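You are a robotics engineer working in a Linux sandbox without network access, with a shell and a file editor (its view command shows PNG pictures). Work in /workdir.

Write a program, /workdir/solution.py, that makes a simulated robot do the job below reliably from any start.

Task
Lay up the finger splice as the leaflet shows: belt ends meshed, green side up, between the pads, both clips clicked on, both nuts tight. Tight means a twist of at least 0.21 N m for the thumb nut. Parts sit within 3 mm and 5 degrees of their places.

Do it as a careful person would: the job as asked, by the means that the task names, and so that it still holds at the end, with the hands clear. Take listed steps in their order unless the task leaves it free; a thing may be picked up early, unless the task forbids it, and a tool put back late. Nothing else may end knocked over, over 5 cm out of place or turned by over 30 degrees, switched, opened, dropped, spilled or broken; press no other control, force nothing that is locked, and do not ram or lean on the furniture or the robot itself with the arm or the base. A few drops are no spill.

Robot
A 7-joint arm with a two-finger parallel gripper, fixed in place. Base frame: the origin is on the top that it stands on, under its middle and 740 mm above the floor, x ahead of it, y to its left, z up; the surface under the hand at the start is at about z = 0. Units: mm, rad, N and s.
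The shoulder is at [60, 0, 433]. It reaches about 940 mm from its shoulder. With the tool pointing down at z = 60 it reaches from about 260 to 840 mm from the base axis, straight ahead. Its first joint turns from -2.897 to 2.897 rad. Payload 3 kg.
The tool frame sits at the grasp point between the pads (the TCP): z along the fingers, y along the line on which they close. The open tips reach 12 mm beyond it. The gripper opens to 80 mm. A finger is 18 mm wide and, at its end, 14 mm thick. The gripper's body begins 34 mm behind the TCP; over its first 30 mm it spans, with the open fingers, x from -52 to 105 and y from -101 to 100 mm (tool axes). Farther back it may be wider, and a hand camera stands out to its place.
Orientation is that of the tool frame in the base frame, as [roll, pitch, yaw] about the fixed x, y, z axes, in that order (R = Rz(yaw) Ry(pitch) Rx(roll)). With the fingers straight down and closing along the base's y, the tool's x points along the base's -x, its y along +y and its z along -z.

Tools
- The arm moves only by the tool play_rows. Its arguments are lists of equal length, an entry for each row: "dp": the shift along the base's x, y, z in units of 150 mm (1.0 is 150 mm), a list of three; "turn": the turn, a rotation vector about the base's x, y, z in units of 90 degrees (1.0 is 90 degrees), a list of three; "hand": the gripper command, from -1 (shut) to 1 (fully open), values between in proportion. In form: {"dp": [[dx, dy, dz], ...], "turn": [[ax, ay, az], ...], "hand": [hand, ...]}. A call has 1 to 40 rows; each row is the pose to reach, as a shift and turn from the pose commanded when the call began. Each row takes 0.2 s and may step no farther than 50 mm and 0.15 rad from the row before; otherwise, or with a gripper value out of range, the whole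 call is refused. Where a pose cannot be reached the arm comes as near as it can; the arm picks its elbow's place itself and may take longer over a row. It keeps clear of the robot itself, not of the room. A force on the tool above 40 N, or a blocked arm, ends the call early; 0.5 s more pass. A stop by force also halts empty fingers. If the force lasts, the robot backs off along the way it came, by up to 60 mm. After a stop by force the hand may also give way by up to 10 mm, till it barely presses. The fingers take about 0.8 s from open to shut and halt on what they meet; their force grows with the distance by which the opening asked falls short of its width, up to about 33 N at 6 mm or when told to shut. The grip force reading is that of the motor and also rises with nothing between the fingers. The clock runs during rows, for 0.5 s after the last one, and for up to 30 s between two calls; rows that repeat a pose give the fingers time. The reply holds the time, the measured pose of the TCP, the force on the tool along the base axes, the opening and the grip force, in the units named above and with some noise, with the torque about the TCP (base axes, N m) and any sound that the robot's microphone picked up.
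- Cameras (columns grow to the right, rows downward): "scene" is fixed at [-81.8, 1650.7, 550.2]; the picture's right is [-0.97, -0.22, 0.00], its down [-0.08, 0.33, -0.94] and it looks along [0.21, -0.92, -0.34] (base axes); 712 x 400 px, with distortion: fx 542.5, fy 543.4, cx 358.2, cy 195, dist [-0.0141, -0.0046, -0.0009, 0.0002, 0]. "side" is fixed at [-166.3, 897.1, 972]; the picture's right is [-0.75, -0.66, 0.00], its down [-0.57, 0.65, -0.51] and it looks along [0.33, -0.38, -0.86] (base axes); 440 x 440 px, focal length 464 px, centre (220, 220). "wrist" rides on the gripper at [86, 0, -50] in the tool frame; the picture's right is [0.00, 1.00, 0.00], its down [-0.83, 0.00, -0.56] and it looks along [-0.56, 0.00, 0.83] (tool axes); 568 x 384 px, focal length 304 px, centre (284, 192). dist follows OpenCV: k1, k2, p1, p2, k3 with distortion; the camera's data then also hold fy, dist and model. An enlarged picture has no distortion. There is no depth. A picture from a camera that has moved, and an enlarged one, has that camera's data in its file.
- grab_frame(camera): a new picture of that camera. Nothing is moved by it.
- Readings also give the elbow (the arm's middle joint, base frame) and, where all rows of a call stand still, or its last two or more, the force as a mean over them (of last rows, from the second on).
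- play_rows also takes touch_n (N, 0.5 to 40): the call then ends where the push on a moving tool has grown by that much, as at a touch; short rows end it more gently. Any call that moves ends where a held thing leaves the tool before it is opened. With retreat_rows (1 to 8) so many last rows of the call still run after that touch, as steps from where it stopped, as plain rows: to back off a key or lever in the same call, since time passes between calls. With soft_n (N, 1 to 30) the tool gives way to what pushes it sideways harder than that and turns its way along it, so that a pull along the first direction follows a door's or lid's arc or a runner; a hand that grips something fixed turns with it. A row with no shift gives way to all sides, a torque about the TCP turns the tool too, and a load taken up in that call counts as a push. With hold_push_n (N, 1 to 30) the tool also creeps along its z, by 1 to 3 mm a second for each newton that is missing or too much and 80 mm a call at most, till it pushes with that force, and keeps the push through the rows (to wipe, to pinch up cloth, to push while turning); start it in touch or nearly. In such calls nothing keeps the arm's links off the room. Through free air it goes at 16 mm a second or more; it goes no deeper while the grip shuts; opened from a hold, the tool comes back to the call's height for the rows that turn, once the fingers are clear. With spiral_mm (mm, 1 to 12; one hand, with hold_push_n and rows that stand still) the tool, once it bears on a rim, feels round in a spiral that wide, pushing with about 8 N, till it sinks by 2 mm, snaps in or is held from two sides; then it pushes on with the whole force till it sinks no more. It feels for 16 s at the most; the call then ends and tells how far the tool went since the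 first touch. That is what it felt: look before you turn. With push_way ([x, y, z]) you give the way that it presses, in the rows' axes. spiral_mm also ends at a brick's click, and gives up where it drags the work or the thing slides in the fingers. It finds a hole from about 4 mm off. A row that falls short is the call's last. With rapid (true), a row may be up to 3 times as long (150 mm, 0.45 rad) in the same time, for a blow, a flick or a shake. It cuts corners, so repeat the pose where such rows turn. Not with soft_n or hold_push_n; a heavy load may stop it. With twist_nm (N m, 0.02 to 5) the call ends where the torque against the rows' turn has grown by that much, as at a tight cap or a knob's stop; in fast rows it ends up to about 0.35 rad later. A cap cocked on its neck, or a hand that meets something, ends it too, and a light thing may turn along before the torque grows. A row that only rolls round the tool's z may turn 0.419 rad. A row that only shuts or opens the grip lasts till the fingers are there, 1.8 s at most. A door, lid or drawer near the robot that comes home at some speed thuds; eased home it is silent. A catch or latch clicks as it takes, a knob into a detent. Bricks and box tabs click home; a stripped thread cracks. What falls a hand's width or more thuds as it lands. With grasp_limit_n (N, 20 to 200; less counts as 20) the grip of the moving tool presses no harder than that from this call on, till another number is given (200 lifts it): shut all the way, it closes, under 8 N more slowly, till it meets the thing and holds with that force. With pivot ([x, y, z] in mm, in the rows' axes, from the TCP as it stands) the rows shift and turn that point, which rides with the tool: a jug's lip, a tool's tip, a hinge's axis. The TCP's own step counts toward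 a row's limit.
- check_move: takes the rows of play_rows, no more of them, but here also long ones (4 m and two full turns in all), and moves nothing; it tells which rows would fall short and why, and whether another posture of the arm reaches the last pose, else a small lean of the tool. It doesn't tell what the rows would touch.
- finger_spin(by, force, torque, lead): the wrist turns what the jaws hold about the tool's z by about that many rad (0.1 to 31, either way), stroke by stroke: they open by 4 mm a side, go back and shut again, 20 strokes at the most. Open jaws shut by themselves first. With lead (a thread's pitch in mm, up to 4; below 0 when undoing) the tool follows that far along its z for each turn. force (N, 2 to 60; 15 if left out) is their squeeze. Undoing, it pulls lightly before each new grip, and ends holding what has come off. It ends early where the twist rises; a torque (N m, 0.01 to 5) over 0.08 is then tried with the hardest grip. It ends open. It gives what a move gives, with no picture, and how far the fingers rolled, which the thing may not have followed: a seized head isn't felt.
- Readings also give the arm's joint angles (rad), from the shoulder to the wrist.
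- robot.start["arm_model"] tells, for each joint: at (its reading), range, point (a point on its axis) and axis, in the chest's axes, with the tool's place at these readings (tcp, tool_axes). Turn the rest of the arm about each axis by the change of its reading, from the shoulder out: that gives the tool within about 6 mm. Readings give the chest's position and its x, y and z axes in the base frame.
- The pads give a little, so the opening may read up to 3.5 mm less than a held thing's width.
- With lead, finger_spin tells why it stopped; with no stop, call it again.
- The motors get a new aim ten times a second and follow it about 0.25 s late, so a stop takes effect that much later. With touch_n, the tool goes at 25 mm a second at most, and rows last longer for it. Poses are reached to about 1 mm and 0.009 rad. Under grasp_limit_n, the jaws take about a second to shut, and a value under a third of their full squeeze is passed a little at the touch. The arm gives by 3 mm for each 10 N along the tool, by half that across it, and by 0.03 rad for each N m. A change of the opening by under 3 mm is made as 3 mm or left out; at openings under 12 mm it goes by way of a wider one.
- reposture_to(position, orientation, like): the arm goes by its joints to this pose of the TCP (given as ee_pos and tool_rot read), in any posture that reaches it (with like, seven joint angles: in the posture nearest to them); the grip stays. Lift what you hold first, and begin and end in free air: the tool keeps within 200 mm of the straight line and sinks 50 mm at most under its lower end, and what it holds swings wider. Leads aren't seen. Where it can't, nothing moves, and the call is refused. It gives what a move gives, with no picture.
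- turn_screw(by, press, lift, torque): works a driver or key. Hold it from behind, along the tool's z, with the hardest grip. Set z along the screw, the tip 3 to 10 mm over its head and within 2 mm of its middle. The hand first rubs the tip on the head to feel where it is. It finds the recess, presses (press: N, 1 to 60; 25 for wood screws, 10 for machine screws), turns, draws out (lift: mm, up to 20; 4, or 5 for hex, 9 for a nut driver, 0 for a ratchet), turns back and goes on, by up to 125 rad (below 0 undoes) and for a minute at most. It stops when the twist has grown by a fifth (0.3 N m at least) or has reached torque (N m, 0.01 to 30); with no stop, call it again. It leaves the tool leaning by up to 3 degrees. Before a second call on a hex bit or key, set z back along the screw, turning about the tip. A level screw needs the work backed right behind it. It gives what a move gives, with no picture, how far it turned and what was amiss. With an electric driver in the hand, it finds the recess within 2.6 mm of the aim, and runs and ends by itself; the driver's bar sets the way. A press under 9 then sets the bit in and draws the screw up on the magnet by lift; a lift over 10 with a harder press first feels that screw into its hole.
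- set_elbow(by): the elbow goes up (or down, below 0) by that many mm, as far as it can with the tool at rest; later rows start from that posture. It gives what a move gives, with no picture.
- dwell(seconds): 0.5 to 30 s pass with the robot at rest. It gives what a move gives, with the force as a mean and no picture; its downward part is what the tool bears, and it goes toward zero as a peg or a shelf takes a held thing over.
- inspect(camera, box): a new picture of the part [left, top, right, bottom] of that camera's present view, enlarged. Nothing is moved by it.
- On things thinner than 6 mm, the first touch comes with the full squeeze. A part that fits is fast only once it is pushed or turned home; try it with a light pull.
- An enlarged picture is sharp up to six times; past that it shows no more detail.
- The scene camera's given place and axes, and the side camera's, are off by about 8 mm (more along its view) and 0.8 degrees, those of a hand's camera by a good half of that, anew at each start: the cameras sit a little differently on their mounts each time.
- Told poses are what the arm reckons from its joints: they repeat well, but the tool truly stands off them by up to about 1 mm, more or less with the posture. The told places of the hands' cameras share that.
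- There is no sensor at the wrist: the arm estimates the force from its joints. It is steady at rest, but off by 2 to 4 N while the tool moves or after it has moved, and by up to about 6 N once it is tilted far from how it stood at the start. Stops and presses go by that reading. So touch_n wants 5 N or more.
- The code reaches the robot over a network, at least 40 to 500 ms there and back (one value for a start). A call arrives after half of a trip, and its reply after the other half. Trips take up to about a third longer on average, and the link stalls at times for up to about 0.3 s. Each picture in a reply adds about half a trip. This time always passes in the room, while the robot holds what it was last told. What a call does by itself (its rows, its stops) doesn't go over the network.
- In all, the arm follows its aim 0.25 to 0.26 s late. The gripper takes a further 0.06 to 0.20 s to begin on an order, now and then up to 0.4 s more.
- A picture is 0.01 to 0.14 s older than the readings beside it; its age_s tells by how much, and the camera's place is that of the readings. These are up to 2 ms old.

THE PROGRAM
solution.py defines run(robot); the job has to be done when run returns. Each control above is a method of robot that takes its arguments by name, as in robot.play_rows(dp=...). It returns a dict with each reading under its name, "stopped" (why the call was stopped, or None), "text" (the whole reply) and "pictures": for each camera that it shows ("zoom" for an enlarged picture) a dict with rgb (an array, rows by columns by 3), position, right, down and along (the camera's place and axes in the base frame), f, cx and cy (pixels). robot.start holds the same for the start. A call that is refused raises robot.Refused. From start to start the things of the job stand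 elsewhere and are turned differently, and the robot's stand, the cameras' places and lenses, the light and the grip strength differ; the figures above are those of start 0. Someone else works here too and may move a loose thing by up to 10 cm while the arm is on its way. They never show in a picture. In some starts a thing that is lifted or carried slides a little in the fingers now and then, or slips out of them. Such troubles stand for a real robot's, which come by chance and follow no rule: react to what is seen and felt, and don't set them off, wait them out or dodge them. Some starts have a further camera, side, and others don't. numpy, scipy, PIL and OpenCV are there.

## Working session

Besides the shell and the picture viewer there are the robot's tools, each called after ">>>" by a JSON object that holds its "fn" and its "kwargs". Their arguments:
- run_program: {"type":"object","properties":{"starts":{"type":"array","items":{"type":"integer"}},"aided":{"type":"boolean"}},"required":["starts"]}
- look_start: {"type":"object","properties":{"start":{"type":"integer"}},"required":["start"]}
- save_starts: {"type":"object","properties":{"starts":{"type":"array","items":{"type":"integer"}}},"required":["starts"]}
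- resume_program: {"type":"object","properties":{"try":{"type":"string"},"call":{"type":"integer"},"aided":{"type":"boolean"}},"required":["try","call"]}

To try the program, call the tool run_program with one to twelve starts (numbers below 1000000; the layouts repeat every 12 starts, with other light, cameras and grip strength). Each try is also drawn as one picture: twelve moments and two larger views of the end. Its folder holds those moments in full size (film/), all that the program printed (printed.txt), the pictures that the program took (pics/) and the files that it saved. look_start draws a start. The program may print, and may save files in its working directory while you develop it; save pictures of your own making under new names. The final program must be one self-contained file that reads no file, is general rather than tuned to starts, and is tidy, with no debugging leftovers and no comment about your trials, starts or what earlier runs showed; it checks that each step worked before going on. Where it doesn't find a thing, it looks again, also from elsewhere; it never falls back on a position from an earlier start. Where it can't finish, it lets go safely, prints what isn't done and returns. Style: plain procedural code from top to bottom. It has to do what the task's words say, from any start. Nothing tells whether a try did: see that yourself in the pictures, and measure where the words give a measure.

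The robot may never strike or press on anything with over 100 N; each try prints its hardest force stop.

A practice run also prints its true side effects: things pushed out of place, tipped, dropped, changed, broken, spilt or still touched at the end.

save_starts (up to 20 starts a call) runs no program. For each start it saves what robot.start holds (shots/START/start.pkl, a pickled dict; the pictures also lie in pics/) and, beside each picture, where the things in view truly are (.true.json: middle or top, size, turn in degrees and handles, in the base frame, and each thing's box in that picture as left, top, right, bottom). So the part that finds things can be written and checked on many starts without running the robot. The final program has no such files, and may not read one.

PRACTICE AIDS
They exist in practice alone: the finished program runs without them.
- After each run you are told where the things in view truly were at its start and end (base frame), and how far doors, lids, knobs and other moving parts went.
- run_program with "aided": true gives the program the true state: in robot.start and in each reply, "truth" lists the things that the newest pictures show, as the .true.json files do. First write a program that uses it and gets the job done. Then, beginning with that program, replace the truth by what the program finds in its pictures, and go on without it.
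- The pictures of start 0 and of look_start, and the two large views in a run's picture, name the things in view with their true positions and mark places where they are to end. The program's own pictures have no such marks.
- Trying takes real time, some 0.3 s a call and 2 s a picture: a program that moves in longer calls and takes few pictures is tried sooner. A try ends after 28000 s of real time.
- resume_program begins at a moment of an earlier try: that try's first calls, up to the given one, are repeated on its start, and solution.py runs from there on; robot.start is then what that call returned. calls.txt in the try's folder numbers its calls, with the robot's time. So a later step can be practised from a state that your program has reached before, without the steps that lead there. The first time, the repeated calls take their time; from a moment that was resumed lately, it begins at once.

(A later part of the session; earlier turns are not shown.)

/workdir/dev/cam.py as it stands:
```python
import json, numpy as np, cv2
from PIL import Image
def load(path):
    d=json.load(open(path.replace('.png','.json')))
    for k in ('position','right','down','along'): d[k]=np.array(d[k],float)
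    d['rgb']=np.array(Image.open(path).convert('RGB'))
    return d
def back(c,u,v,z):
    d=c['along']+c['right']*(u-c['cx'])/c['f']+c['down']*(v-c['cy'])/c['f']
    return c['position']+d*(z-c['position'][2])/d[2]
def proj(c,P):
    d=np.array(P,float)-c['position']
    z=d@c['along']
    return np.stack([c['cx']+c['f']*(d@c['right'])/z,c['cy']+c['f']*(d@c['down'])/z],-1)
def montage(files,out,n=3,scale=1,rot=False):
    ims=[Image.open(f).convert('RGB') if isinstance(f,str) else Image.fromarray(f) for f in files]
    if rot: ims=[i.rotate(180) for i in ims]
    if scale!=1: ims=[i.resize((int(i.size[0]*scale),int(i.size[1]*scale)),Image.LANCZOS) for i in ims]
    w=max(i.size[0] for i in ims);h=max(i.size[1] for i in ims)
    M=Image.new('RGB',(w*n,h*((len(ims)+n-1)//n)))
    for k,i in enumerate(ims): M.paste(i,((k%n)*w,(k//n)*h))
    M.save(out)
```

View /workdir/pics/m.png

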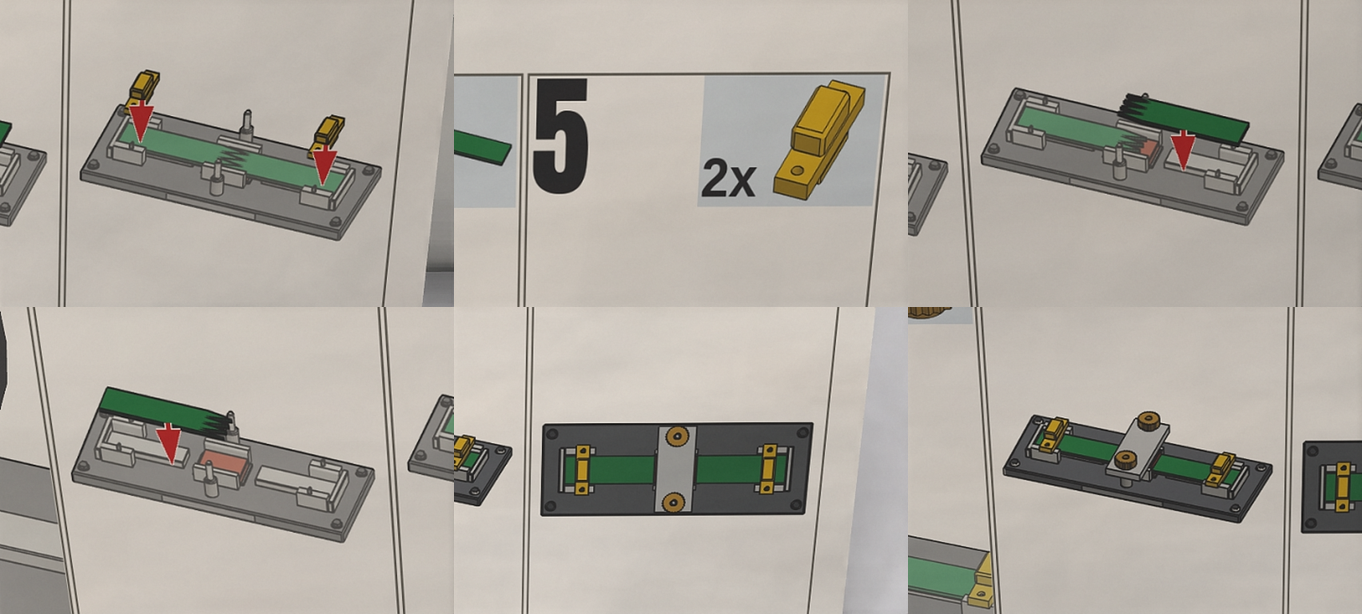

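View /workdir/pics/m2.png

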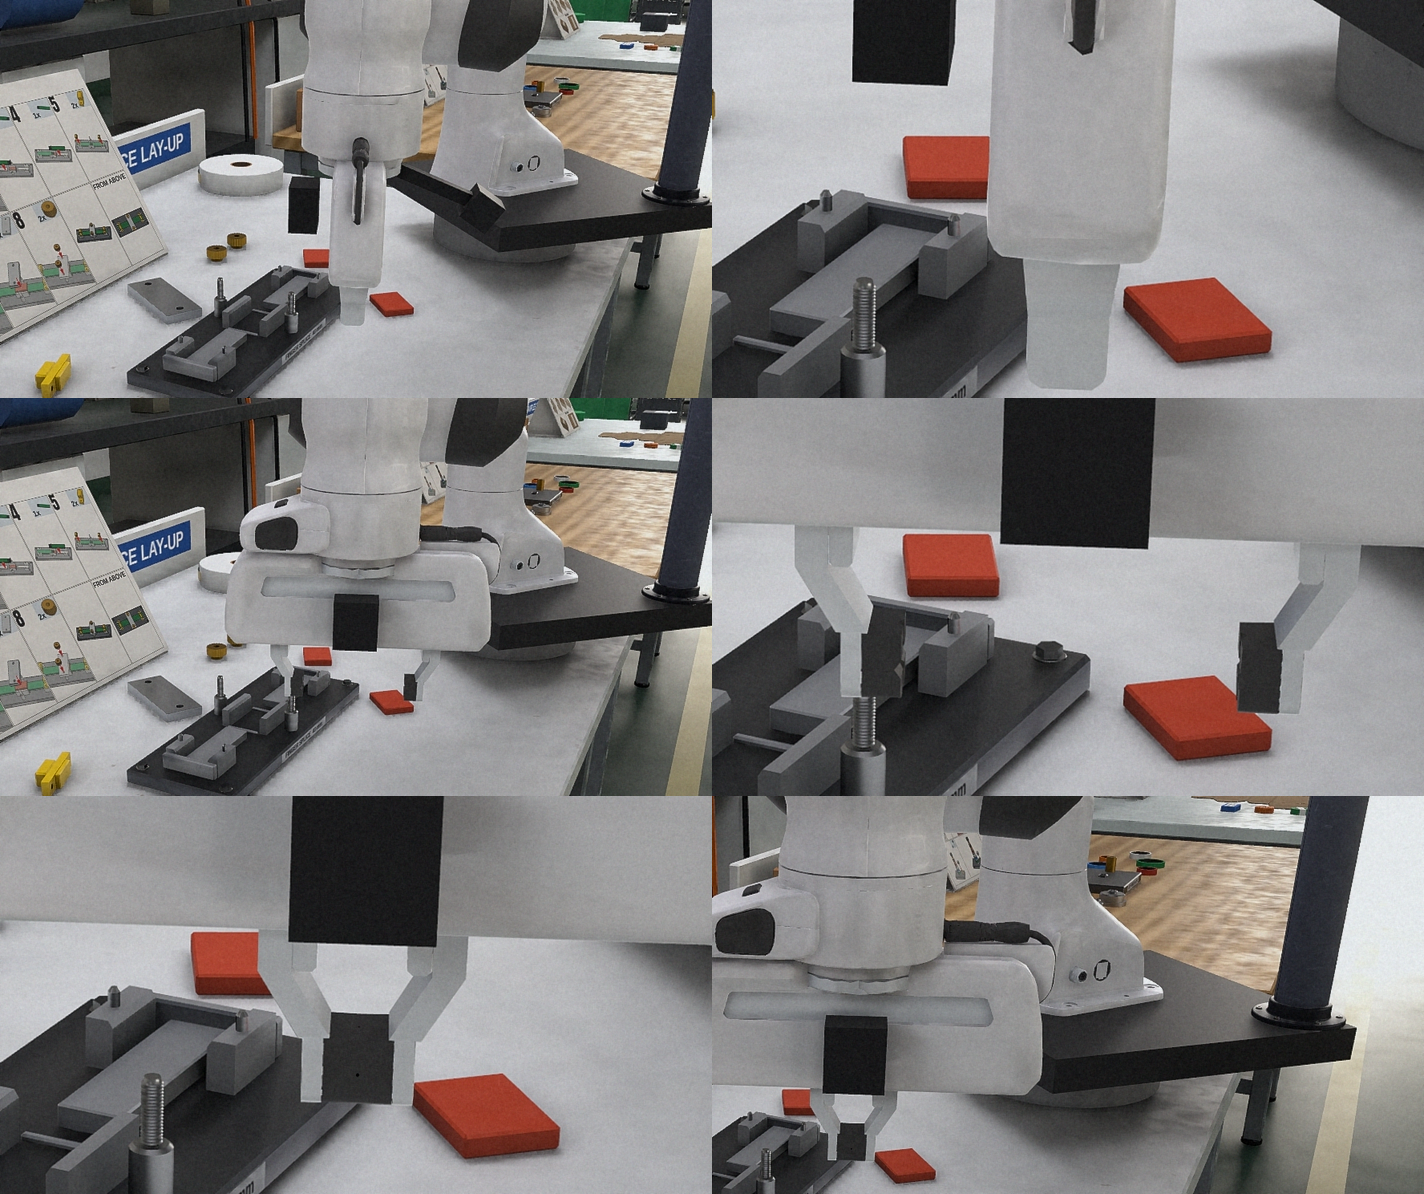

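View /workdir/pics/m3.png

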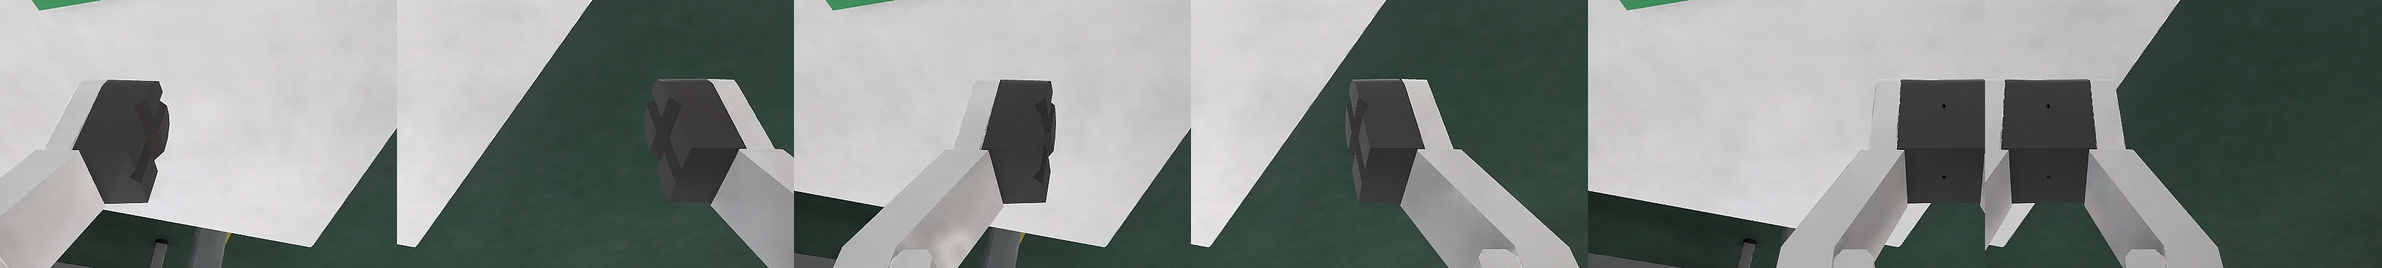

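```bash
cd /workdir; python3 -c "
import sys,glob; sys.path.insert(0,'dev')
from cam import *
P='runs/004_start1/pics/'
def crop(n,b): return np.array(Image.open(P+n).convert('RGB').crop(b))
montage([crop('021_zoom.png',(120,0,500,300)),crop('022_zoom.png',(110,60,490,360)),crop('010_zoom.png',(120,30,500,330)),crop('011_zoom.png',(100,0,480,300))],'pics/m.png',2,2)
"
```

```text
(no output)
```

View /workdir/pics/m.png

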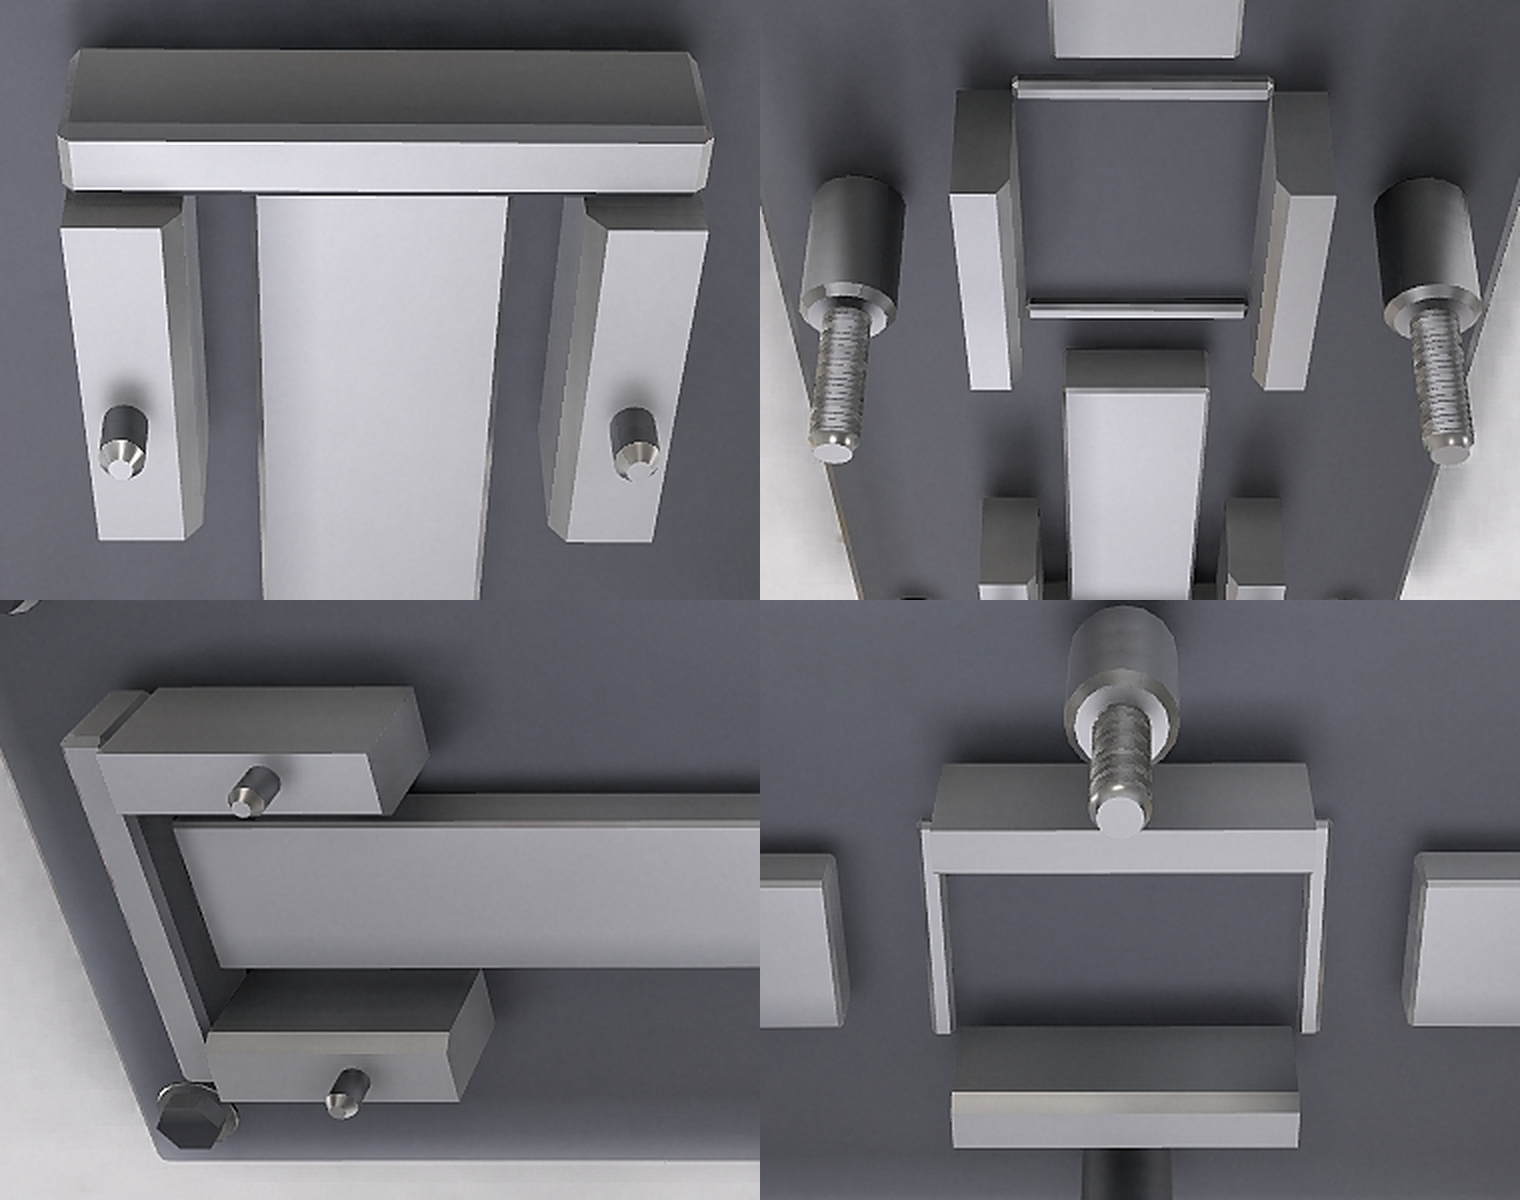

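```bash
cd /workdir; cat > dev/ba0.py <<'EOF'
import sys; sys.path.insert(0,'dev')
from cam import *
from scipy.optimize import least_squares
from scipy.spatial.transform import Rotation as Rot
P='runs/004_start1/pics/'
obs=[]
def add(name,org,off,sc,pts):
    c=load(P+name+'.png')
    for expr,(u,v) in pts:
        obs.append((c,expr,np.array([org[0]+(u-off[0])/sc,org[1]+(v-off[1])/sc]),name))
add('021_zoom',(120,0),(0,0),2,[('-xb1,-ybo,zb',(62,228)),('-xb1,-ybi,zb',(162,227)),('-xb0,-ybo,zb',(99,540)),('-xb0,-ybi,zb',(185,540)),
('-xb1,ybo,zb',(708,232)),('-xb1,ybi,zb',(607,230)),('-xb0,ybo,zb',(654,542)),('-xb0,ybi,zb',(567,541)),
('-xb1,-yc,zbc',(182,204)),('-xb0,-yc,zbc',(203,527)),('-xb1,yc,zbc',(586,205)),('-xb0,yc,zbc',(549,528)),
('-xp,-yp,zpin',(120,469)),('-xp,yp,zpin',(636,472)),('-xs1,-ys,zs',(69,141)),('-xs1,ys,zs',(706,144)),('-xs0,-ys,zs',(75,190)),('-xs0,ys,zs',(698,192))])
add('022_zoom',(110,60),(760,0),2,[('-xw,-ywo,zw',(951,193)),('-xw,-ywi,zw',(1002,193)),('xw,-ywo,zw',(971,390)),('xw,-ywi,zw',(1011,390)),
('-xw,ywo,zw',(1336,196)),('-xw,ywi,zw',(1287,196)),('xw,ywo,zw',(1304,390)),('xw,ywi,zw',(1264,390)),('-xw,-ywo,zp',(958,91)),('-xw,ywo,zp',(1327,92)),
('-xw,-ywc,zwc',(1018,178)),('-xw,ywc,zwc',(1271,181)),('0,-yt,zt',(832,453)),('0,yt,zt',(1448,455)),('xd0,-yd,zd',(1066,393)),('xd0,yd,zd',(1206,393)),
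('-xl,-yl,zl',(1018,95)),('-xl,yl,zl',(1268,95)),('xl,-yl,zl',(1031,314)),('xl,yl,zl',(1244,314))])
add('010_zoom',(120,30),(0,600),2,[('-xb1,ybo,zb',(102,753)),('-xb0,ybo,zb',(370,754)),('-xb0,ybi,zb',(380,814)),('-xb1,ybi,zb',(126,815)),('-xb0,ybo,zp',(414,687)),('-xb1,ybo,zp',(156,688)),
('-xb0,-ybi,zb',(446,1055)),('-xb0,-ybo,zb',(459,1101)),('-xb1,-ybi,zb',(207,1054)),('-xb0,-yc,zbc',(448,1032)),('-xb0,-yc,zp',(482,970)),
('-xp,yp,zpin',(241,808)),('-xp,-yp,zpin',(339,1109)),('-xd1,yd,zd',(174,826)),('-xd1,-yd,zd',(220,968)),('-xs1,ys,zs',(66,748)),('-xs0,ys,zs',(98,748)),('-L,-W,zp',(162,1160))])
add('011_zoom',(100,0),(760,600),2,[('-xw,ywo,zw',(931,829)),('xw,ywo,zw',(1315,830)),('-xw,ywi,zw',(936,873)),('xw,ywi,zw',(1309,873)),('-xw,ywo,zp',(942,764)),('xw,ywo,zp',(1306,764)),
('-xw,-ywi,zw',(951,1113)),('xw,-ywi,zw',(1300,1114)),('-xw,-ywo,zw',(954,1147)),('xw,-ywo,zw',(1297,1147)),('-xw,-ywc,zwc',(951,1092)),('xw,-ywc,zwc',(1299,1092)),('-xw,-ywc,zp',(957,1027)),('xw,-ywc,zp',(1293,1027)),
('0,yt,zt',(1120,816)),('-xd0,yd,zd',(822,887)),('-xd0,-yd,zd',(836,1025)),('xd0,yd,zd',(1428,887)),('xd0,-yd,zd',(1416,1025)),('-xl,-yl,zl',(943,1032)),('xl,-yl,zl',(1309,1032)),('0,yt,zc',(1121,722))])
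s=0.9
add('004_zoom',(0,0),(511,0),s,[('-xp,yp,zpin',(751,81)),('-xp,-yp,zpin',(751,237)),('-L,-W,zp',(652,324))])
add('005_zoom',(0,0),(1022,0),s,[('0,yt,zt',(1274,14)),('0,-yt,zt',(1272,305)),('-xw,ywo,zw',(1198,79)),('xw,-ywo,zw',(1351,241)),('0,yt,zc',(1274,31)),('0,-yt,zc',(1273,291))])
add('006_zoom',(0,0),(1533,0),s,[('xp,yp,zpin',(1798,84)),('xp,-yp,zpin',(1798,239)),('L,-W,zp',(1899,325))])
add('026_zoom',(0,0),(511,345),s,[('-xp,-yp,zpin',(813,480)),('-xp,yp,zpin',(771,613)),('-xb0,-ybo,zb',(757,459)),('-xb0,ybo,zb',(716,613))])
add('027_zoom',(0,0),(1022,345),s,[('0,-yt,zt',(1297,461)),('-xw,ywo,zw',(1369,605)),('xw,ywo,zw',(1217,605))])
add('028_zoom',(0,0),(1533,345),s,[('xp,-yp,zpin',(1777,482)),('xp,yp,zpin',(1817,616)),('xb0,-ybo,zb',(1832,460)),('xb0,ybo,zb',(1871,614))])
add('016_zoom',(0,0),(1022,690),s,[('0,-yt,zt',(1140,922)),('0,yt,zt',(1449,922))])
add('015_zoom',(0,0),(511,690),s,[('-xp,-yp,zpin',(677,820)),('-xp,yp,zpin',(900,820))])
add('017_zoom',(0,0),(1533,690),s,[('xp,-yp,zpin',(1734,883)),('xp,yp,zpin',(1868,882))])
D=dict(xb0=100,xb1=140,ybo=33,ybi=23,zb=30,yc=20.5,zbc=27,xp=120,yp=27,zpin=40,xs0=141,xs1=147,ys=32,zs=30,xw=28,ywo=30,ywi=23,zw=30,zp=10,ywc=20.5,zwc=27,yt=48,zt=70,xd0=44,xd1=140,yd=14,zd=20,xl=30,yl=20,zl=13,L=160,W=60,zc=35)
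K=list(D)
def res(x):
    d=dict(zip(K,x[9:])); R=Rot.from_euler('z',x[2]).as_matrix(); dR=Rot.from_rotvec(x[6:9]).as_matrix()
    out=[]
    for c,e,uv,_ in obs:
        p=R@np.array(eval(e,{},d),float)+[x[0],x[1],0]
        M=np.stack([c['right'],c['down'],c['along']],1)
        q=dR.T@(M.T@(p-c['position'])-x[3:6])
        out+=list(np.array([c['cx'],c['cy']])+c['f']*q[:2]/q[2]-uv)
    return np.array(out+[(d['zp']-10)*100])
x0=np.r_[486,228,np.radians(45),np.zeros(6),[D[k] for k in K]]
r=least_squares(res,x0,loss='soft_l1')
print(r.x[:2],np.degrees(r.x[2]),r.x[3:6],np.degrees(r.x[6:9]),np.sqrt(np.mean(r.fun**2)))
print({k:round(float(v),2) for k,v in zip(K,r.x[9:])})
for o,e in zip(obs,r.fun[:-1].reshape(-1,2)):
    if np.abs(e).max()>1.6: print(o[3],o[1],e.round(1))
EOF
python3 dev/ba0.py
```

```text
[480.77308525 228.13357326] 44.97177067880115 [ -1.91915678   1.24205137 -39.87987126] [0.00343729 0.01225645 0.02371513] 1.788009053677661
{'xb0': 116.13, 'xb1': 158.87, 'ybo': 35.64, 'ybi': 24.59, 'zb': 36.05, 'yc': 22.48, 'zbc': 32.59, 'xp': 134.06, 'yp': 30.73, 'zpin': 43.26, 'xs0': 160.96, 'xs1': 166.37, 'ys': 34.46, 'zs': 31.97, 'xw': 30.72, 'ywo': 32.31, 'ywi': 24.48, 'zw': 36.08, 'zp': 10.0, 'ywc': 22.09, 'zwc': 33.09, 'yt': 52.7, 'zt': 67.89, 'xd0': 51.87, 'xd1': 158.64, 'yd': 14.56, 'zd': 23.52, 'xl': 33.56, 'yl': 21.43, 'zl': 16.37, 'L': 191.29, 'W': 70.06, 'zc': 37.77}
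021_zoom -xb1,-yc,zbc [0.3 3.2]
021_zoom -xb0,-yc,zbc [ 0.1 -2.5]
021_zoom -xb1,yc,zbc [0.7 3.7]
021_zoom -xb0,yc,zbc [-0.1 -2.2]
021_zoom -xp,-yp,zpin [ 0.8 -5.7]
021_zoom -xp,yp,zpin [ 1.7 -5.9]
022_zoom -xw,-ywi,zw [-2.4  0.3]
022_zoom -xw,ywi,zw [ 1.7 -0.6]
022_zoom -xw,-ywo,zp [ 0.2 -7.3]
022_zoom -xw,ywo,zp [-0. -7.]
022_zoom -xw,-ywc,zwc [-2.9  0.8]
022_zoom -xw,ywc,zwc [ 2.1 -0.1]
010_zoom -xb0,ybi,zb [2.1 0.6]
010_zoom -xb1,ybi,zb [-2.8  0.4]
010_zoom -xb0,ybo,zp [ 3.2 -3.1]
010_zoom -xb1,ybo,zp [ 6.8 -3.3]
010_zoom -xb0,-yc,zp [ 2.7 -5.5]
010_zoom -xp,yp,zpin [ 2.3 -1.3]
010_zoom -L,-W,zp [ 0.8 -4.6]
011_zoom -xw,ywo,zw [-0.9  1.7]
011_zoom -xw,ywi,zw [-1.8  0.8]
011_zoom -xw,ywo,zp [ 0.8 -3.5]
011_zoom xw,ywo,zp [-1.8 -3.9]
011_zoom -xw,-ywc,zp [ 2.3 -5.3]
011_zoom xw,-ywc,zp [-2.2 -5.7]
004_zoom -xp,yp,zpin [-2.   1.5]
004_zoom -xp,-yp,zpin [-2.   2.9]
004_zoom -L,-W,zp [-2.9 -0.1]
005_zoom 0,-yt,zt [1.5 2.2]
005_zoom -xw,ywo,zw [-0.4  2.1]
005_zoom xw,-ywo,zw [-0.   2.1]
005_zoom 0,yt,zc [ 0.6 -1.9]
005_zoom 0,-yt,zc [1.1 3.7]
006_zoom xp,-yp,zpin [0.1 2.4]
028_zoom xb0,ybo,zb [-1.9 -1.4]
016_zoom 0,-yt,zt [2.3 0.7]
015_zoom -xp,-yp,zpin [-0.3  4.7]
015_zoom -xp,yp,zpin [-0.5  4.2]
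017_zoom xp,-yp,zpin [0.8 1.8]
017_zoom xp,yp,zpin [0.4 2.7]
```

```bash
cd /workdir; sed -i "s/return np.array(out+\[(d\['zp'\]-10)\*100\])/return np.array(out+[x[5]*0.3])/" dev/ba0.py; python3 dev/ba0.py
```

```text
[481.39668442 228.14902662] 44.80385211601462 [-1.13087024  2.29651405 -6.2234122 ] [ 0.11413042 -0.12006807  0.15550257] 1.075139790635163
{'xb0': 103.84, 'xb1': 142.53, 'ybo': 32.08, 'ybi': 22.13, 'zb': 35.38, 'yc': 20.27, 'zbc': 32.23, 'xp': 119.81, 'yp': 27.42, 'zpin': 42.5, 'xs0': 144.3, 'xs1': 149.19, 'ys': 31.0, 'zs': 31.52, 'xw': 27.49, 'ywo': 29.04, 'ywi': 21.9, 'zw': 35.69, 'zp': 15.26, 'ywc': 19.57, 'zwc': 33.03, 'yt': 47.11, 'zt': 64.54, 'xd0': 46.31, 'xd1': 141.74, 'yd': 13.01, 'zd': 24.49, 'xl': 30.07, 'yl': 19.27, 'zl': 17.92, 'L': 169.84, 'W': 62.49, 'zc': 37.5}
021_zoom -xb1,-yc,zbc [0.2 3.4]
021_zoom -xb0,-yc,zbc [ 0.1 -1.7]
021_zoom -xb1,yc,zbc [0.4 3.8]
021_zoom -xp,-yp,zpin [ 2.1 -2.3]
021_zoom -xp,yp,zpin [ 0.2 -2.7]
022_zoom -xw,-ywi,zw [-1.9  0.4]
022_zoom -xw,-ywc,zwc [-1.9  1. ]
010_zoom -xb1,ybo,zb [-3.4  0. ]
010_zoom -xb0,ybi,zb [ 2.  -0.5]
010_zoom -xb1,ybi,zb [-4.5 -0.7]
010_zoom -xb1,-ybi,zb [-1.6  0.1]
010_zoom -xb0,-yc,zbc [1.7 0.1]
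010_zoom -xp,yp,zpin [ 1.7 -0.7]
011_zoom -xw,ywi,zw [-1.8  0.6]
011_zoom xw,ywi,zw [2.  0.2]
011_zoom -xw,-ywc,zp [ 1.7 -0.6]
005_zoom 0,yt,zc [ 0.8 -2.8]
026_zoom -xb0,-ybo,zb [ 1.2 -2.7]
026_zoom -xb0,ybo,zb [ 0.9 -1.7]
028_zoom xb0,-ybo,zb [-0.6 -2.6]
028_zoom xb0,ybo,zb [-1.6 -2.2]
015_zoom -xp,-yp,zpin [-0.7  2.6]
015_zoom -xp,yp,zpin [-0.7  2. ]
017_zoom xp,-yp,zpin [0.7 2.6]
017_zoom xp,yp,zpin [0.5 3.6]
```

```bash
cd /workdir; cat > dev/geo.py <<'EOF'
import numpy as np, cv2, itertools
from scipy.spatial import ConvexHull
from scipy.spatial.transform import Rotation as Rot

def slab(x0,x1,y0,y1,z0,z1,c=0.):
    pts=[]
    for x,sx in ((x0,1),(x1,-1)):
        for y,sy in ((y0,1),(y1,-1)):
            for z,sz in ((z0,1),(z1,-1)):
                if c: pts+= [(x,y+sy*c,z+sz*c),(x+sx*c,y,z+sz*c),(x+sx*c,y+sy*c,z)]
                else: pts.append((x,y,z))
    return np.array(pts,float)
def lathe(x,y,prof,n=24):
    a=np.arange(n)*2*np.pi/n
    return np.concatenate([np.c_[x+r*np.cos(a),y+r*np.sin(a),np.full(n,z)] for r,z in prof])
def rail(x0,x1,sec):
    return np.array([(x,y,z) for x in (x0,x1) for y,z in sec],float)
def topo(pts):
    eq=ConvexHull(pts).equations
    pl=[]
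    for e in eq:
        if not any(np.abs(e-q).max()<1e-4 for q in pl): pl.append(e)
    pl=np.array(pl)
    on=np.abs(pts@pl[:,:3].T+pl[:,3])<1e-4
    both=on.T.astype(int)@on.astype(int)
    E=[]
    for i,j in zip(*np.nonzero(np.triu(both,1)>=2)):
        v=np.nonzero(on[:,i]&on[:,j])[0]
        E.append((v[0],v[-1],i,j))
    return pl,E
def build(solids,step=2.5):
    planes=[];I=[];J=[];F=[];N1=[];N2=[];off=0;own=[]
    for k,p in enumerate(solids):
        pl,E=topo(p);planes.append(pl)
        for a,b,i,j in E:
            L=np.linalg.norm(p[a]-p[b]); n=max(1,int(L/step))
            for f in (np.arange(n)+.5)/n:
                I.append(a+off);J.append(b+off);F.append(f);N1.append(pl[i,:3]);N2.append(pl[j,:3]);own.append(k)
        off+=len(p)
    V=np.concatenate(solids);I=np.array(I);J=np.array(J);F=np.array(F)[:,None]
    T=V[J]-V[I];T/=np.linalg.norm(T,axis=1)[:,None]
    return dict(planes=planes,I=I,J=J,F=F,P=V[I]*(1-F)+V[J]*F,T=T,N1=np.array(N1),N2=np.array(N2),own=np.array(own))
def hidden(planes,P,eye,grow=-0.05):
    D=eye-P;out=np.zeros(len(P),bool)
    for pl in planes:
        a=P@pl[:,:3].T+pl[:,3]-grow;b=D@pl[:,:3].T
        t=-a/np.where(np.abs(b)<1e-9,1e-9,b)
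        lo=np.where(b<0,t,0).max(1).clip(0);hi=np.where(b>=0,t,1).min(1)
        out|=lo<hi
    return out
def seen(m,eye):
    D=eye-m['P'];D/=np.linalg.norm(D,axis=1)[:,None]
    a=(D*m['N1']).sum(1);b=(D*m['N2']).sum(1)
    crease=(m['N1']*m['N2']).sum(1)<0.87
    ok=((a>0)!=(b>0))|((a>0)&crease)
    idx=np.nonzero(ok)[0]
    return idx[~hidden(m['planes'],m['P'][idx],eye)]
def match(img,uv,n,rad):
    s=np.arange(-rad-1,rad+1.01,0.5)
    t=np.c_[-n[:,1],n[:,0]]
    prof=0
    for k in (-1.5,0,1.5):
        q=(uv[:,None]+n[:,None]*s[None,:,None]+t[:,None]*k-0.5).astype(np.float32)
        prof=prof+cv2.remap(img,q[...,0],q[...,1],cv2.INTER_LINEAR,borderMode=cv2.BORDER_REPLICATE)/3
    g=np.linalg.norm(prof[:,2:]-prof[:,:-2],axis=2);s=s[1:-1]
    c=g[:,1:-1];pk=(c>=g[:,:-2])&(c>g[:,2:])
    sc=np.where(pk,np.sqrt(c)*np.exp(-.5*(s[1:-1]/(.6*rad))**2),0)
    i=sc.argmax(1)+1;r=np.arange(len(uv))
    a,b,c=g[r,i-1],g[r,i],g[r,i+1]
    d=s[i]+.5*.5*(a-c)/np.minimum(a-2*b+c,-1e-6)
    return d,np.where(sc.max(1)>0,b,0)
EOF
cat > dev/ba1.py <<'EOF'
import sys,glob; sys.path.insert(0,'dev')
from cam import *
from geo import *
from scipy.optimize import least_squares
def jig(d):
    g=lambda k:d[k]
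    s=[slab(-g('L'),g('L'),-g('W'),g('W'),g('z0'),g('zp'),g('cp'))]
    for sx in (1,-1):
        s.append(slab(g('xs0'),g('xs1'),-g('ys'),g('ys'),g('zp'),g('zs'),g('cs'))*[sx,1,1])
        s.append(slab(g('xd0'),g('xd1'),-g('yd'),g('yd'),g('zp'),g('zd'),g('cd'))*[sx,1,1])
        s.append(slab(g('xl0'),g('xl1'),-g('yl'),g('yl'),g('zp'),g('zl'),g('cl'))*[sx,1,1])
        s.append(rail(-g('xw'),g('xw'),[(g('ywc'),g('zp')),(g('ywo'),g('zp')),(g('ywo'),g('zw')),(g('ywi'),g('zw')),(g('ywc'),g('zwc'))])*[1,sx,1])
        s.append(lathe(0,sx*g('yt'),[(g('rc'),g('zp')),(g('rc'),g('zc')-1.5),(g('rc')-1.5,g('zc'))]))
        s.append(lathe(0,sx*g('yt'),[(g('rt'),g('zc')),(g('rt'),g('zt')-1.5),(g('rtt'),g('zt'))]))
        for sy in (1,-1):
            s.append(rail(g('xb0'),g('xb1'),[(g('yc'),g('zp')),(g('ybo'),g('zp')),(g('ybo'),g('zb')),(g('ybi'),g('zb')),(g('yc'),g('zbc'))])*[sx,sy,1])
            s.append(lathe(sx*g('xp'),sy*g('yp'),[(g('rp'),g('zb')),(g('rp'),g('zpc')),(g('rpt'),g('zpin'))],16))
    return s
D={'xb0': 103.84, 'xb1': 142.53, 'ybo': 32.08, 'ybi': 22.13, 'zb': 35.38, 'yc': 20.27, 'zbc': 32.23, 'xp': 119.81, 'yp': 27.2, 'zpin': 42.5, 'xs0': 143.3, 'xs1': 150., 'ys': 32.0, 'zs': 31.52, 'xw': 27.49, 'ywo': 29.04, 'ywi': 21.9, 'zw': 35.69, 'zp': 15.26, 'ywc': 20, 'zwc': 33.03, 'yt': 47.11, 'zt': 64.54, 'xd0': 45.5, 'xd1': 141.74, 'yd': 13.6, 'zd': 24.49, 'xl0': 28.3,'xl1':31.3, 'yl': 19.8, 'zl': 17.92, 'L': 169.84, 'W': 62.49, 'zc': 37.5,
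'z0':3,'cp':.8,'cs':1.,'cd':.7,'cl':.5,'rc':8,'rt':4,'rtt':3,'rp':2.5,'rpt':1.2,'zpc':40.5}
K=list(D)
if __name__=='__main__':
    f=sorted(glob.glob('runs/004_start1/pics/*.png'))[3:23]
    cams=[(load(x),i//4,x) for i,x in enumerate(f) if 'zoom' in x]
    for c,_,_ in cams: c['img']=cv2.GaussianBlur(np.sqrt(c['rgb'].astype(np.float32))*16,(0,0),0.7)
    NV=5
    x=np.r_[481.4,228.15,np.radians(44.8),-1.1,2.3,-6.2,np.radians([.11,-.12,.155]),np.zeros(6*NV),[D[k] for k in K]]
    def camof(x,c,v):
        M=np.stack([c['right'],c['down'],c['along']],1);e=x[9+6*v:15+6*v]
        R=Rot.from_euler('z',x[2]).as_matrix()
        return R.T@(c['position']+M@x[3:6]+e[:3]-[x[0],x[1],0]),R.T@Rot.from_rotvec(e[3:]).as_matrix()@M@Rot.from_rotvec(x[6:9]).as_matrix()
    def pr(c,e,M,P):
        q=(P-e)@M;return np.array([c['cx'],c['cy']])+c['f']*q[:,:2]/q[:,2:]
    for it,rad in enumerate((5,4,3,3,2,2,2)):
        d=dict(zip(K,x[9+6*NV:]));m=build(jig(d),2.);O=[]
        for c,v,_ in cams:
            e,M=camof(x,c,v);i=seen(m,e);uv=pr(c,e,M,m['P'][i]);t=pr(c,e,M,m['P'][i]+m['T'][i])-uv
            n=np.c_[-t[:,1],t[:,0]];n/=np.linalg.norm(n,axis=1)[:,None]
            ok=(uv>5).all(1)&(uv<[563,379]).all(1);i,uv,n=i[ok],uv[ok],n[ok]
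            dd,g=match(c['img'],uv,n,rad);ok=g>2
            O.append((i[ok],(uv+n*dd[:,None])[ok],n[ok],np.minimum(g[ok]/10,1)))
        def res(x):
            V=np.concatenate(jig(dict(zip(K,x[9+6*NV:]))));P=V[m['I']]*(1-m['F'])+V[m['J']]*m['F'];out=[]
            for (c,v,_),(i,uv,n,w) in zip(cams,O):
                out.append(((pr(c,*camof(x,c,v),P[i])-uv)*n).sum(1)*w)
            e=x[9:9+6*NV].reshape(-1,6)
            pri=np.r_[(e[:,:3]/.4).ravel(),(e[:,3:]/.0015).ravel(),x[5]/4,(x[9+6*NV:]-[D[k] for k in K])/3]
            return np.concatenate(out),pri
        for _ in range(3):
            r0,p0=res(x);w=1/np.sqrt(1+(r0/(rad/5))**2)*0.5
            Jm=[]
            for k in range(len(x)):
                y=x.copy();y[k]+=1e-5;r1,p1=res(y);Jm.append(np.r_[(r1-r0)*w,p1-p0]/1e-5)
            x=x-np.linalg.lstsq(np.array(Jm).T,np.r_[r0*w,p0],rcond=None)[0]
        print(rad,np.median(np.abs(r0)),len(r0))
    np.set_printoptions(precision=2,suppress=True)
    print(x[:2],np.degrees(x[2]),x[3:6],np.degrees(x[6:9]));print(x[9:9+6*NV].reshape(-1,6)*[1,1,1,1000,1000,1000])
    print({k:round(float(v),2) for k,v in zip(K,x[9+6*NV:])})
    m=build(jig(dict(zip(K,x[9+6*NV:]))),1.);out=[]
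    for c,v,_ in [cams[k] for k in (3,4,9,10)]:
        e,M=camof(x,c,v);im=cv2.resize(c['rgb'],None,fx=1.6,fy=1.6)
        for u in pr(c,e,M,m['P'][seen(m,e)])*1.6:
            if 0<=u[0]<im.shape[1] and 0<=u[1]<im.shape[0]: im[int(u[1]),int(u[0])]=(255,0,0)
        out.append(im)
    montage(out,'pics/m.png',2)
EOF
time python3 dev/ba1.py
```

```text
5 0.3144619863197312 16657
4 0.22726711848142003 16999
3 0.19153104103970767 16379
3 0.18615768126613974 16332
2 0.16960128242750472 15918
2 0.166817933403115 14107
2 0.15875242396516198 15866
[481.03 228.04] 44.63003119549578 [-0.72  1.19 -4.53] [-0.01 -0.22  0.3 ]
[[ 0.08 -0.13 -0.04 -1.12  0.81 -0.85]
 [-0.11 -0.15  0.26 -0.96  0.66  0.33]
 [-0.06 -0.1   0.06 -0.34  0.53  0.66]
 [-0.16  0.43 -0.14  0.05 -0.09 -0.04]
 [ 0.26 -0.04 -0.15 -1.15  1.28  0.51]]
{'xb0': 103.66, 'xb1': 141.87, 'ybo': 31.84, 'ybi': 21.98, 'zb': 35.45, 'yc': 20.03, 'zbc': 32.38, 'xp': 119.35, 'yp': 27.4, 'zpin': 43.25, 'xs0': 142.41, 'xs1': 149.72, 'ys': 31.82, 'zs': 31.5, 'xw': 27.41, 'ywo': 28.91, 'ywi': 21.98, 'zw': 35.46, 'zp': 14.86, 'ywc': 20.04, 'zwc': 32.4, 'yt': 47.0, 'zt': 64.13, 'xd0': 44.98, 'xd1': 141.8, 'yd': 13.73, 'zd': 24.67, 'xl0': 29.36, 'xl1': 30.49, 'yl': 18.67, 'zl': 17.31, 'L': 169.74, 'W': 62.65, 'zc': 37.61, 'z0': 3.0, 'cp': -0.0, 'cs': 1.18, 'cd': 0.78, 'cl': -0.55, 'rc': 7.79, 'rt': 3.89, 'rtt': 2.93, 'rp': 2.47, 'rpt': 1.25, 'zpc': 41.5}
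real	0m9.815s
user	0m13.817s
sys	0m0.289s
```

View /workdir/pics/m.png

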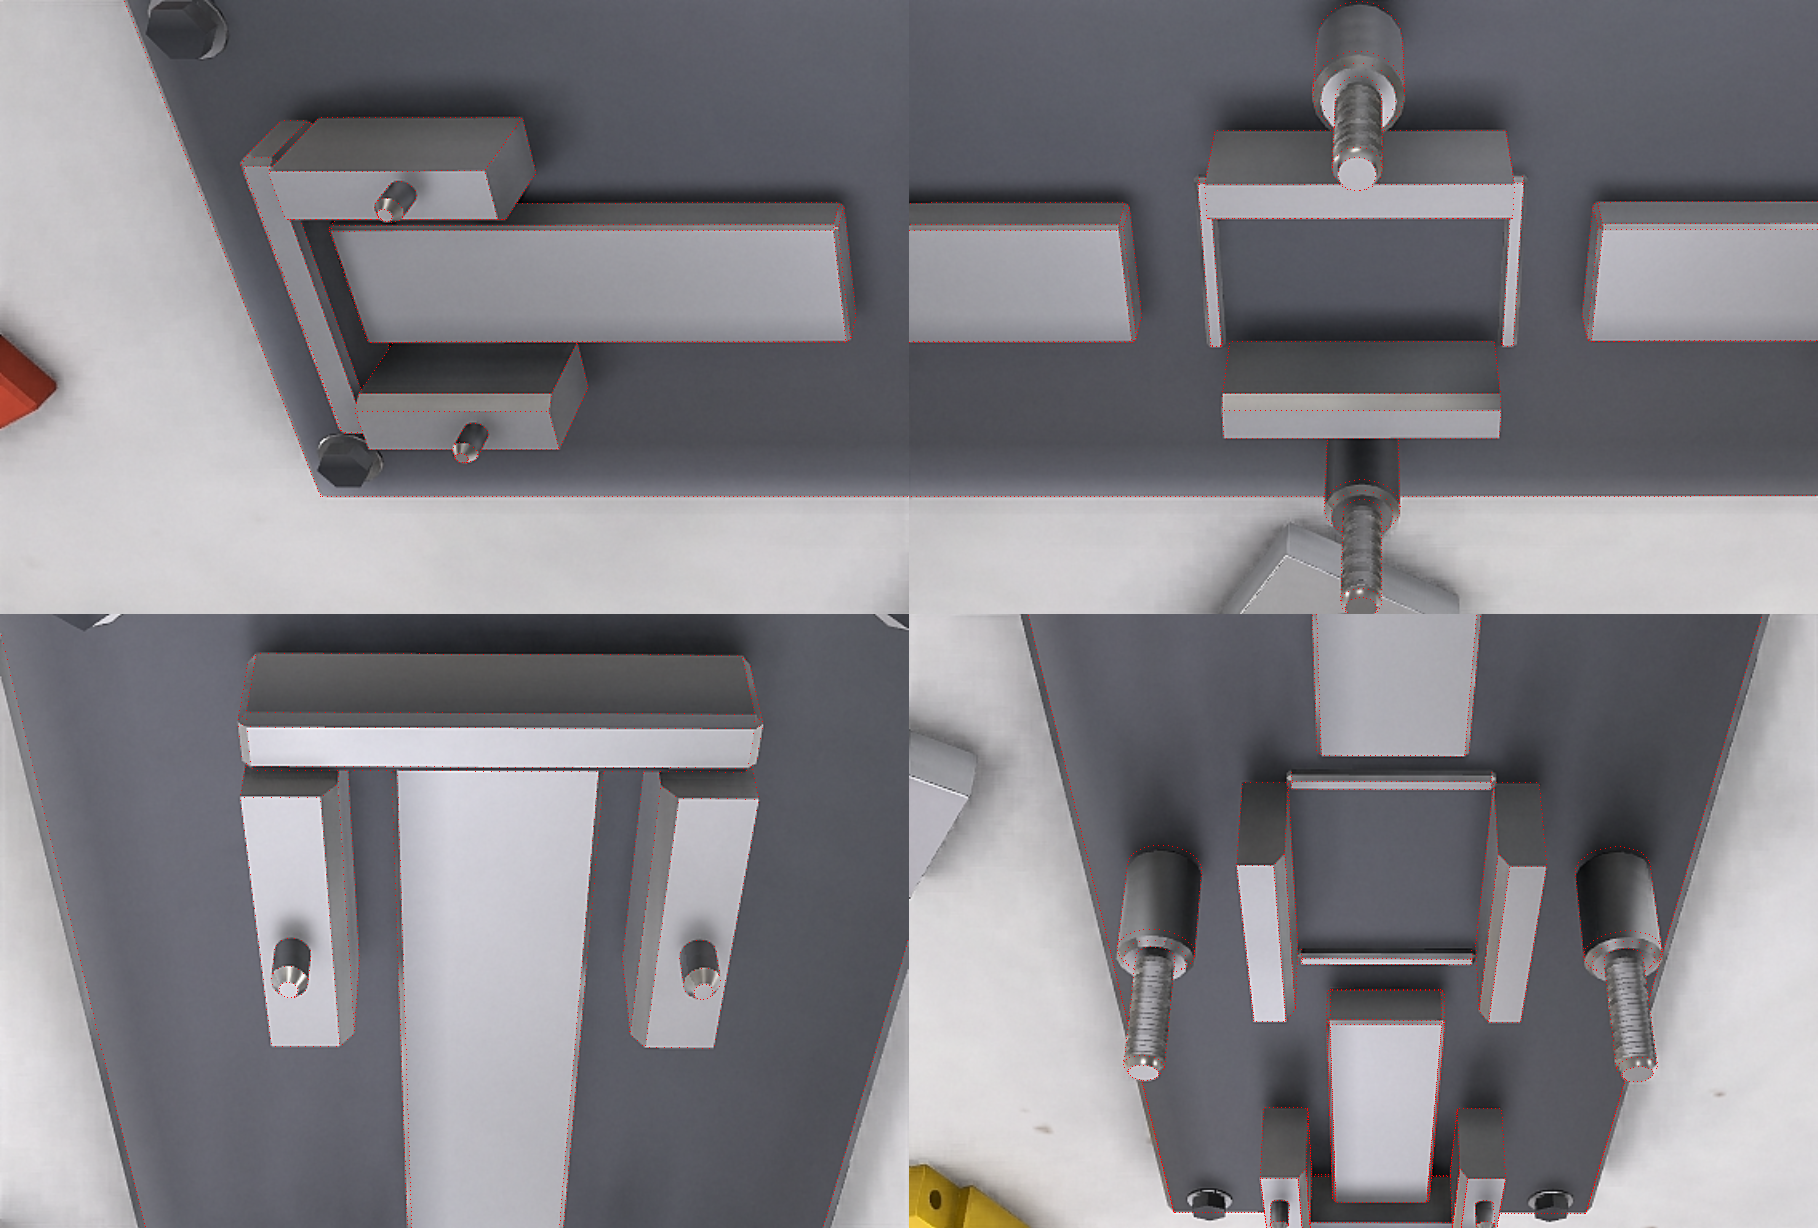

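```bash
cd /workdir; python3 - <<'EOF'
s=open('dev/ba1.py').read()
import re
a=s.index("D={'xb0'");b=s.index("K=list(D)")
s=s[:a]+"""D={'xb0':106,'xb1':145,'ybo':32.5,'ybi':22.5,'zb':31,'yc':20.5,'zbc':28,'xp':122,'yp':28,'zpin':39,'xs0':145.5,'xs1':153,'ys':32.5,'zs':27,'xw':28,'ywo':29.5,'ywi':22.5,'zw':31,'zp':10,'ywc':20.5,'zwc':28,'yt':48,'zt':60.3,'xd0':46,'xd1':145,'yd':14,'zd':20,'xl0':28.5,'xl1':31.5,'yl':20,'zl':13,'L':175,'W':65.5,'zc':33.2,
'z0':0,'cp':1.5,'cs':1.2,'cd':.8,'cl':.5,'rc':8,'rt':4,'rtt':3,'rp':2.5,'rpt':1.25,'zpc':37.2}
"""+s[b:]
s=s.replace("x=np.r_[481.4,228.15,np.radians(44.8),-1.1,2.3,-6.2,np.radians([.11,-.12,.155])","x=np.r_[481.0,228.04,np.radians(44.63),-.7,1.2,-10.5,np.radians([0,-.22,.3])")
s=s.replace("x[5]/4,","(x[9+6*NV+K.index('xp')]-122)*100,")
open('dev/ba1.py','w').write(s)
EOF
python3 dev/ba1.py; python3 -c "
import sys,glob; sys.path.insert(0,'dev')
from cam import *
for n in ['003_wrist','009_wrist']:
    print({k:v for k,v in load('runs/004_start1/pics/'+n+'.png').items() if k!='rgb'})
"
```

```text
5 0.7986625597810374 14543
4 0.5364490616303841 14153
3 0.33582883430749405 14212
3 0.3035366049597092 14208
2 0.254480909558106 13794
2 0.2494383421961846 13814
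2 0.26424658425721453 12441
[481.04 228.03] 45.20382558959416 [-2.62  0.5  -9.66] [-0.05  0.15 -0.18]
[[ 0.07 -0.4  -0.24 -1.14 -1.08  0.79]
 [-0.2   0.24  0.45 -1.4   0.22 -0.01]
 [-0.07  0.09 -0.17 -0.41  0.1   0.11]
 [ 0.11  0.2  -0.5   0.34  1.49 -0.15]
 [ 0.09 -0.13  0.26 -1.35 -0.39 -0.15]]
{'xb0': 106.13, 'xb1': 144.67, 'ybo': 32.86, 'ybi': 22.7, 'zb': 31.87, 'yc': 20.6, 'zbc': 29.23, 'xp': 122.0, 'yp': 28.02, 'zpin': 39.47, 'xs0': 145.28, 'xs1': 153.17, 'ys': 32.76, 'zs': 28.02, 'xw': 28.05, 'ywo': 29.49, 'ywi': 22.41, 'zw': 34.51, 'zp': 10.58, 'ywc': 20.64, 'zwc': 30.22, 'yt': 47.92, 'zt': 59.03, 'xd0': 46.38, 'xd1': 144.58, 'yd': 14.1, 'zd': 21.58, 'xl0': 28.93, 'xl1': 32.43, 'yl': 20.69, 'zl': 12.76, 'L': 172.9, 'W': 64.17, 'zc': 33.4, 'z0': -0.0, 'cp': -0.4, 'cs': 1.15, 'cd': 0.78, 'cl': 0.91, 'rc': 7.92, 'rt': 3.99, 'rtt': 2.74, 'rp': 2.51, 'rpt': 1.48, 'zpc': 37.41}
{'position': array([485.1, 229.8, 324.1]), 'right': array([7.059e-01, 7.083e-01, 7.000e-04]), 'down': array([ 0.7083, -0.7059,  0.004 ]), 'along': array([ 0.0034, -0.0023, -1.    ]), 'f': 303.7, 'cx': 284.0, 'cy': 192.0, 'age_s': 0.044}
{'position': array([374.8, 341. , 255.7]), 'right': array([ 7.092e-01,  7.050e-01, -7.000e-04]), 'down': array([ 0.5836, -0.5865,  0.5617]), 'along': array([ 0.3955, -0.3987, -0.8273]), 'f': 303.7, 'cx': 284.0, 'cy': 192.0, 'age_s': 0.025}
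```

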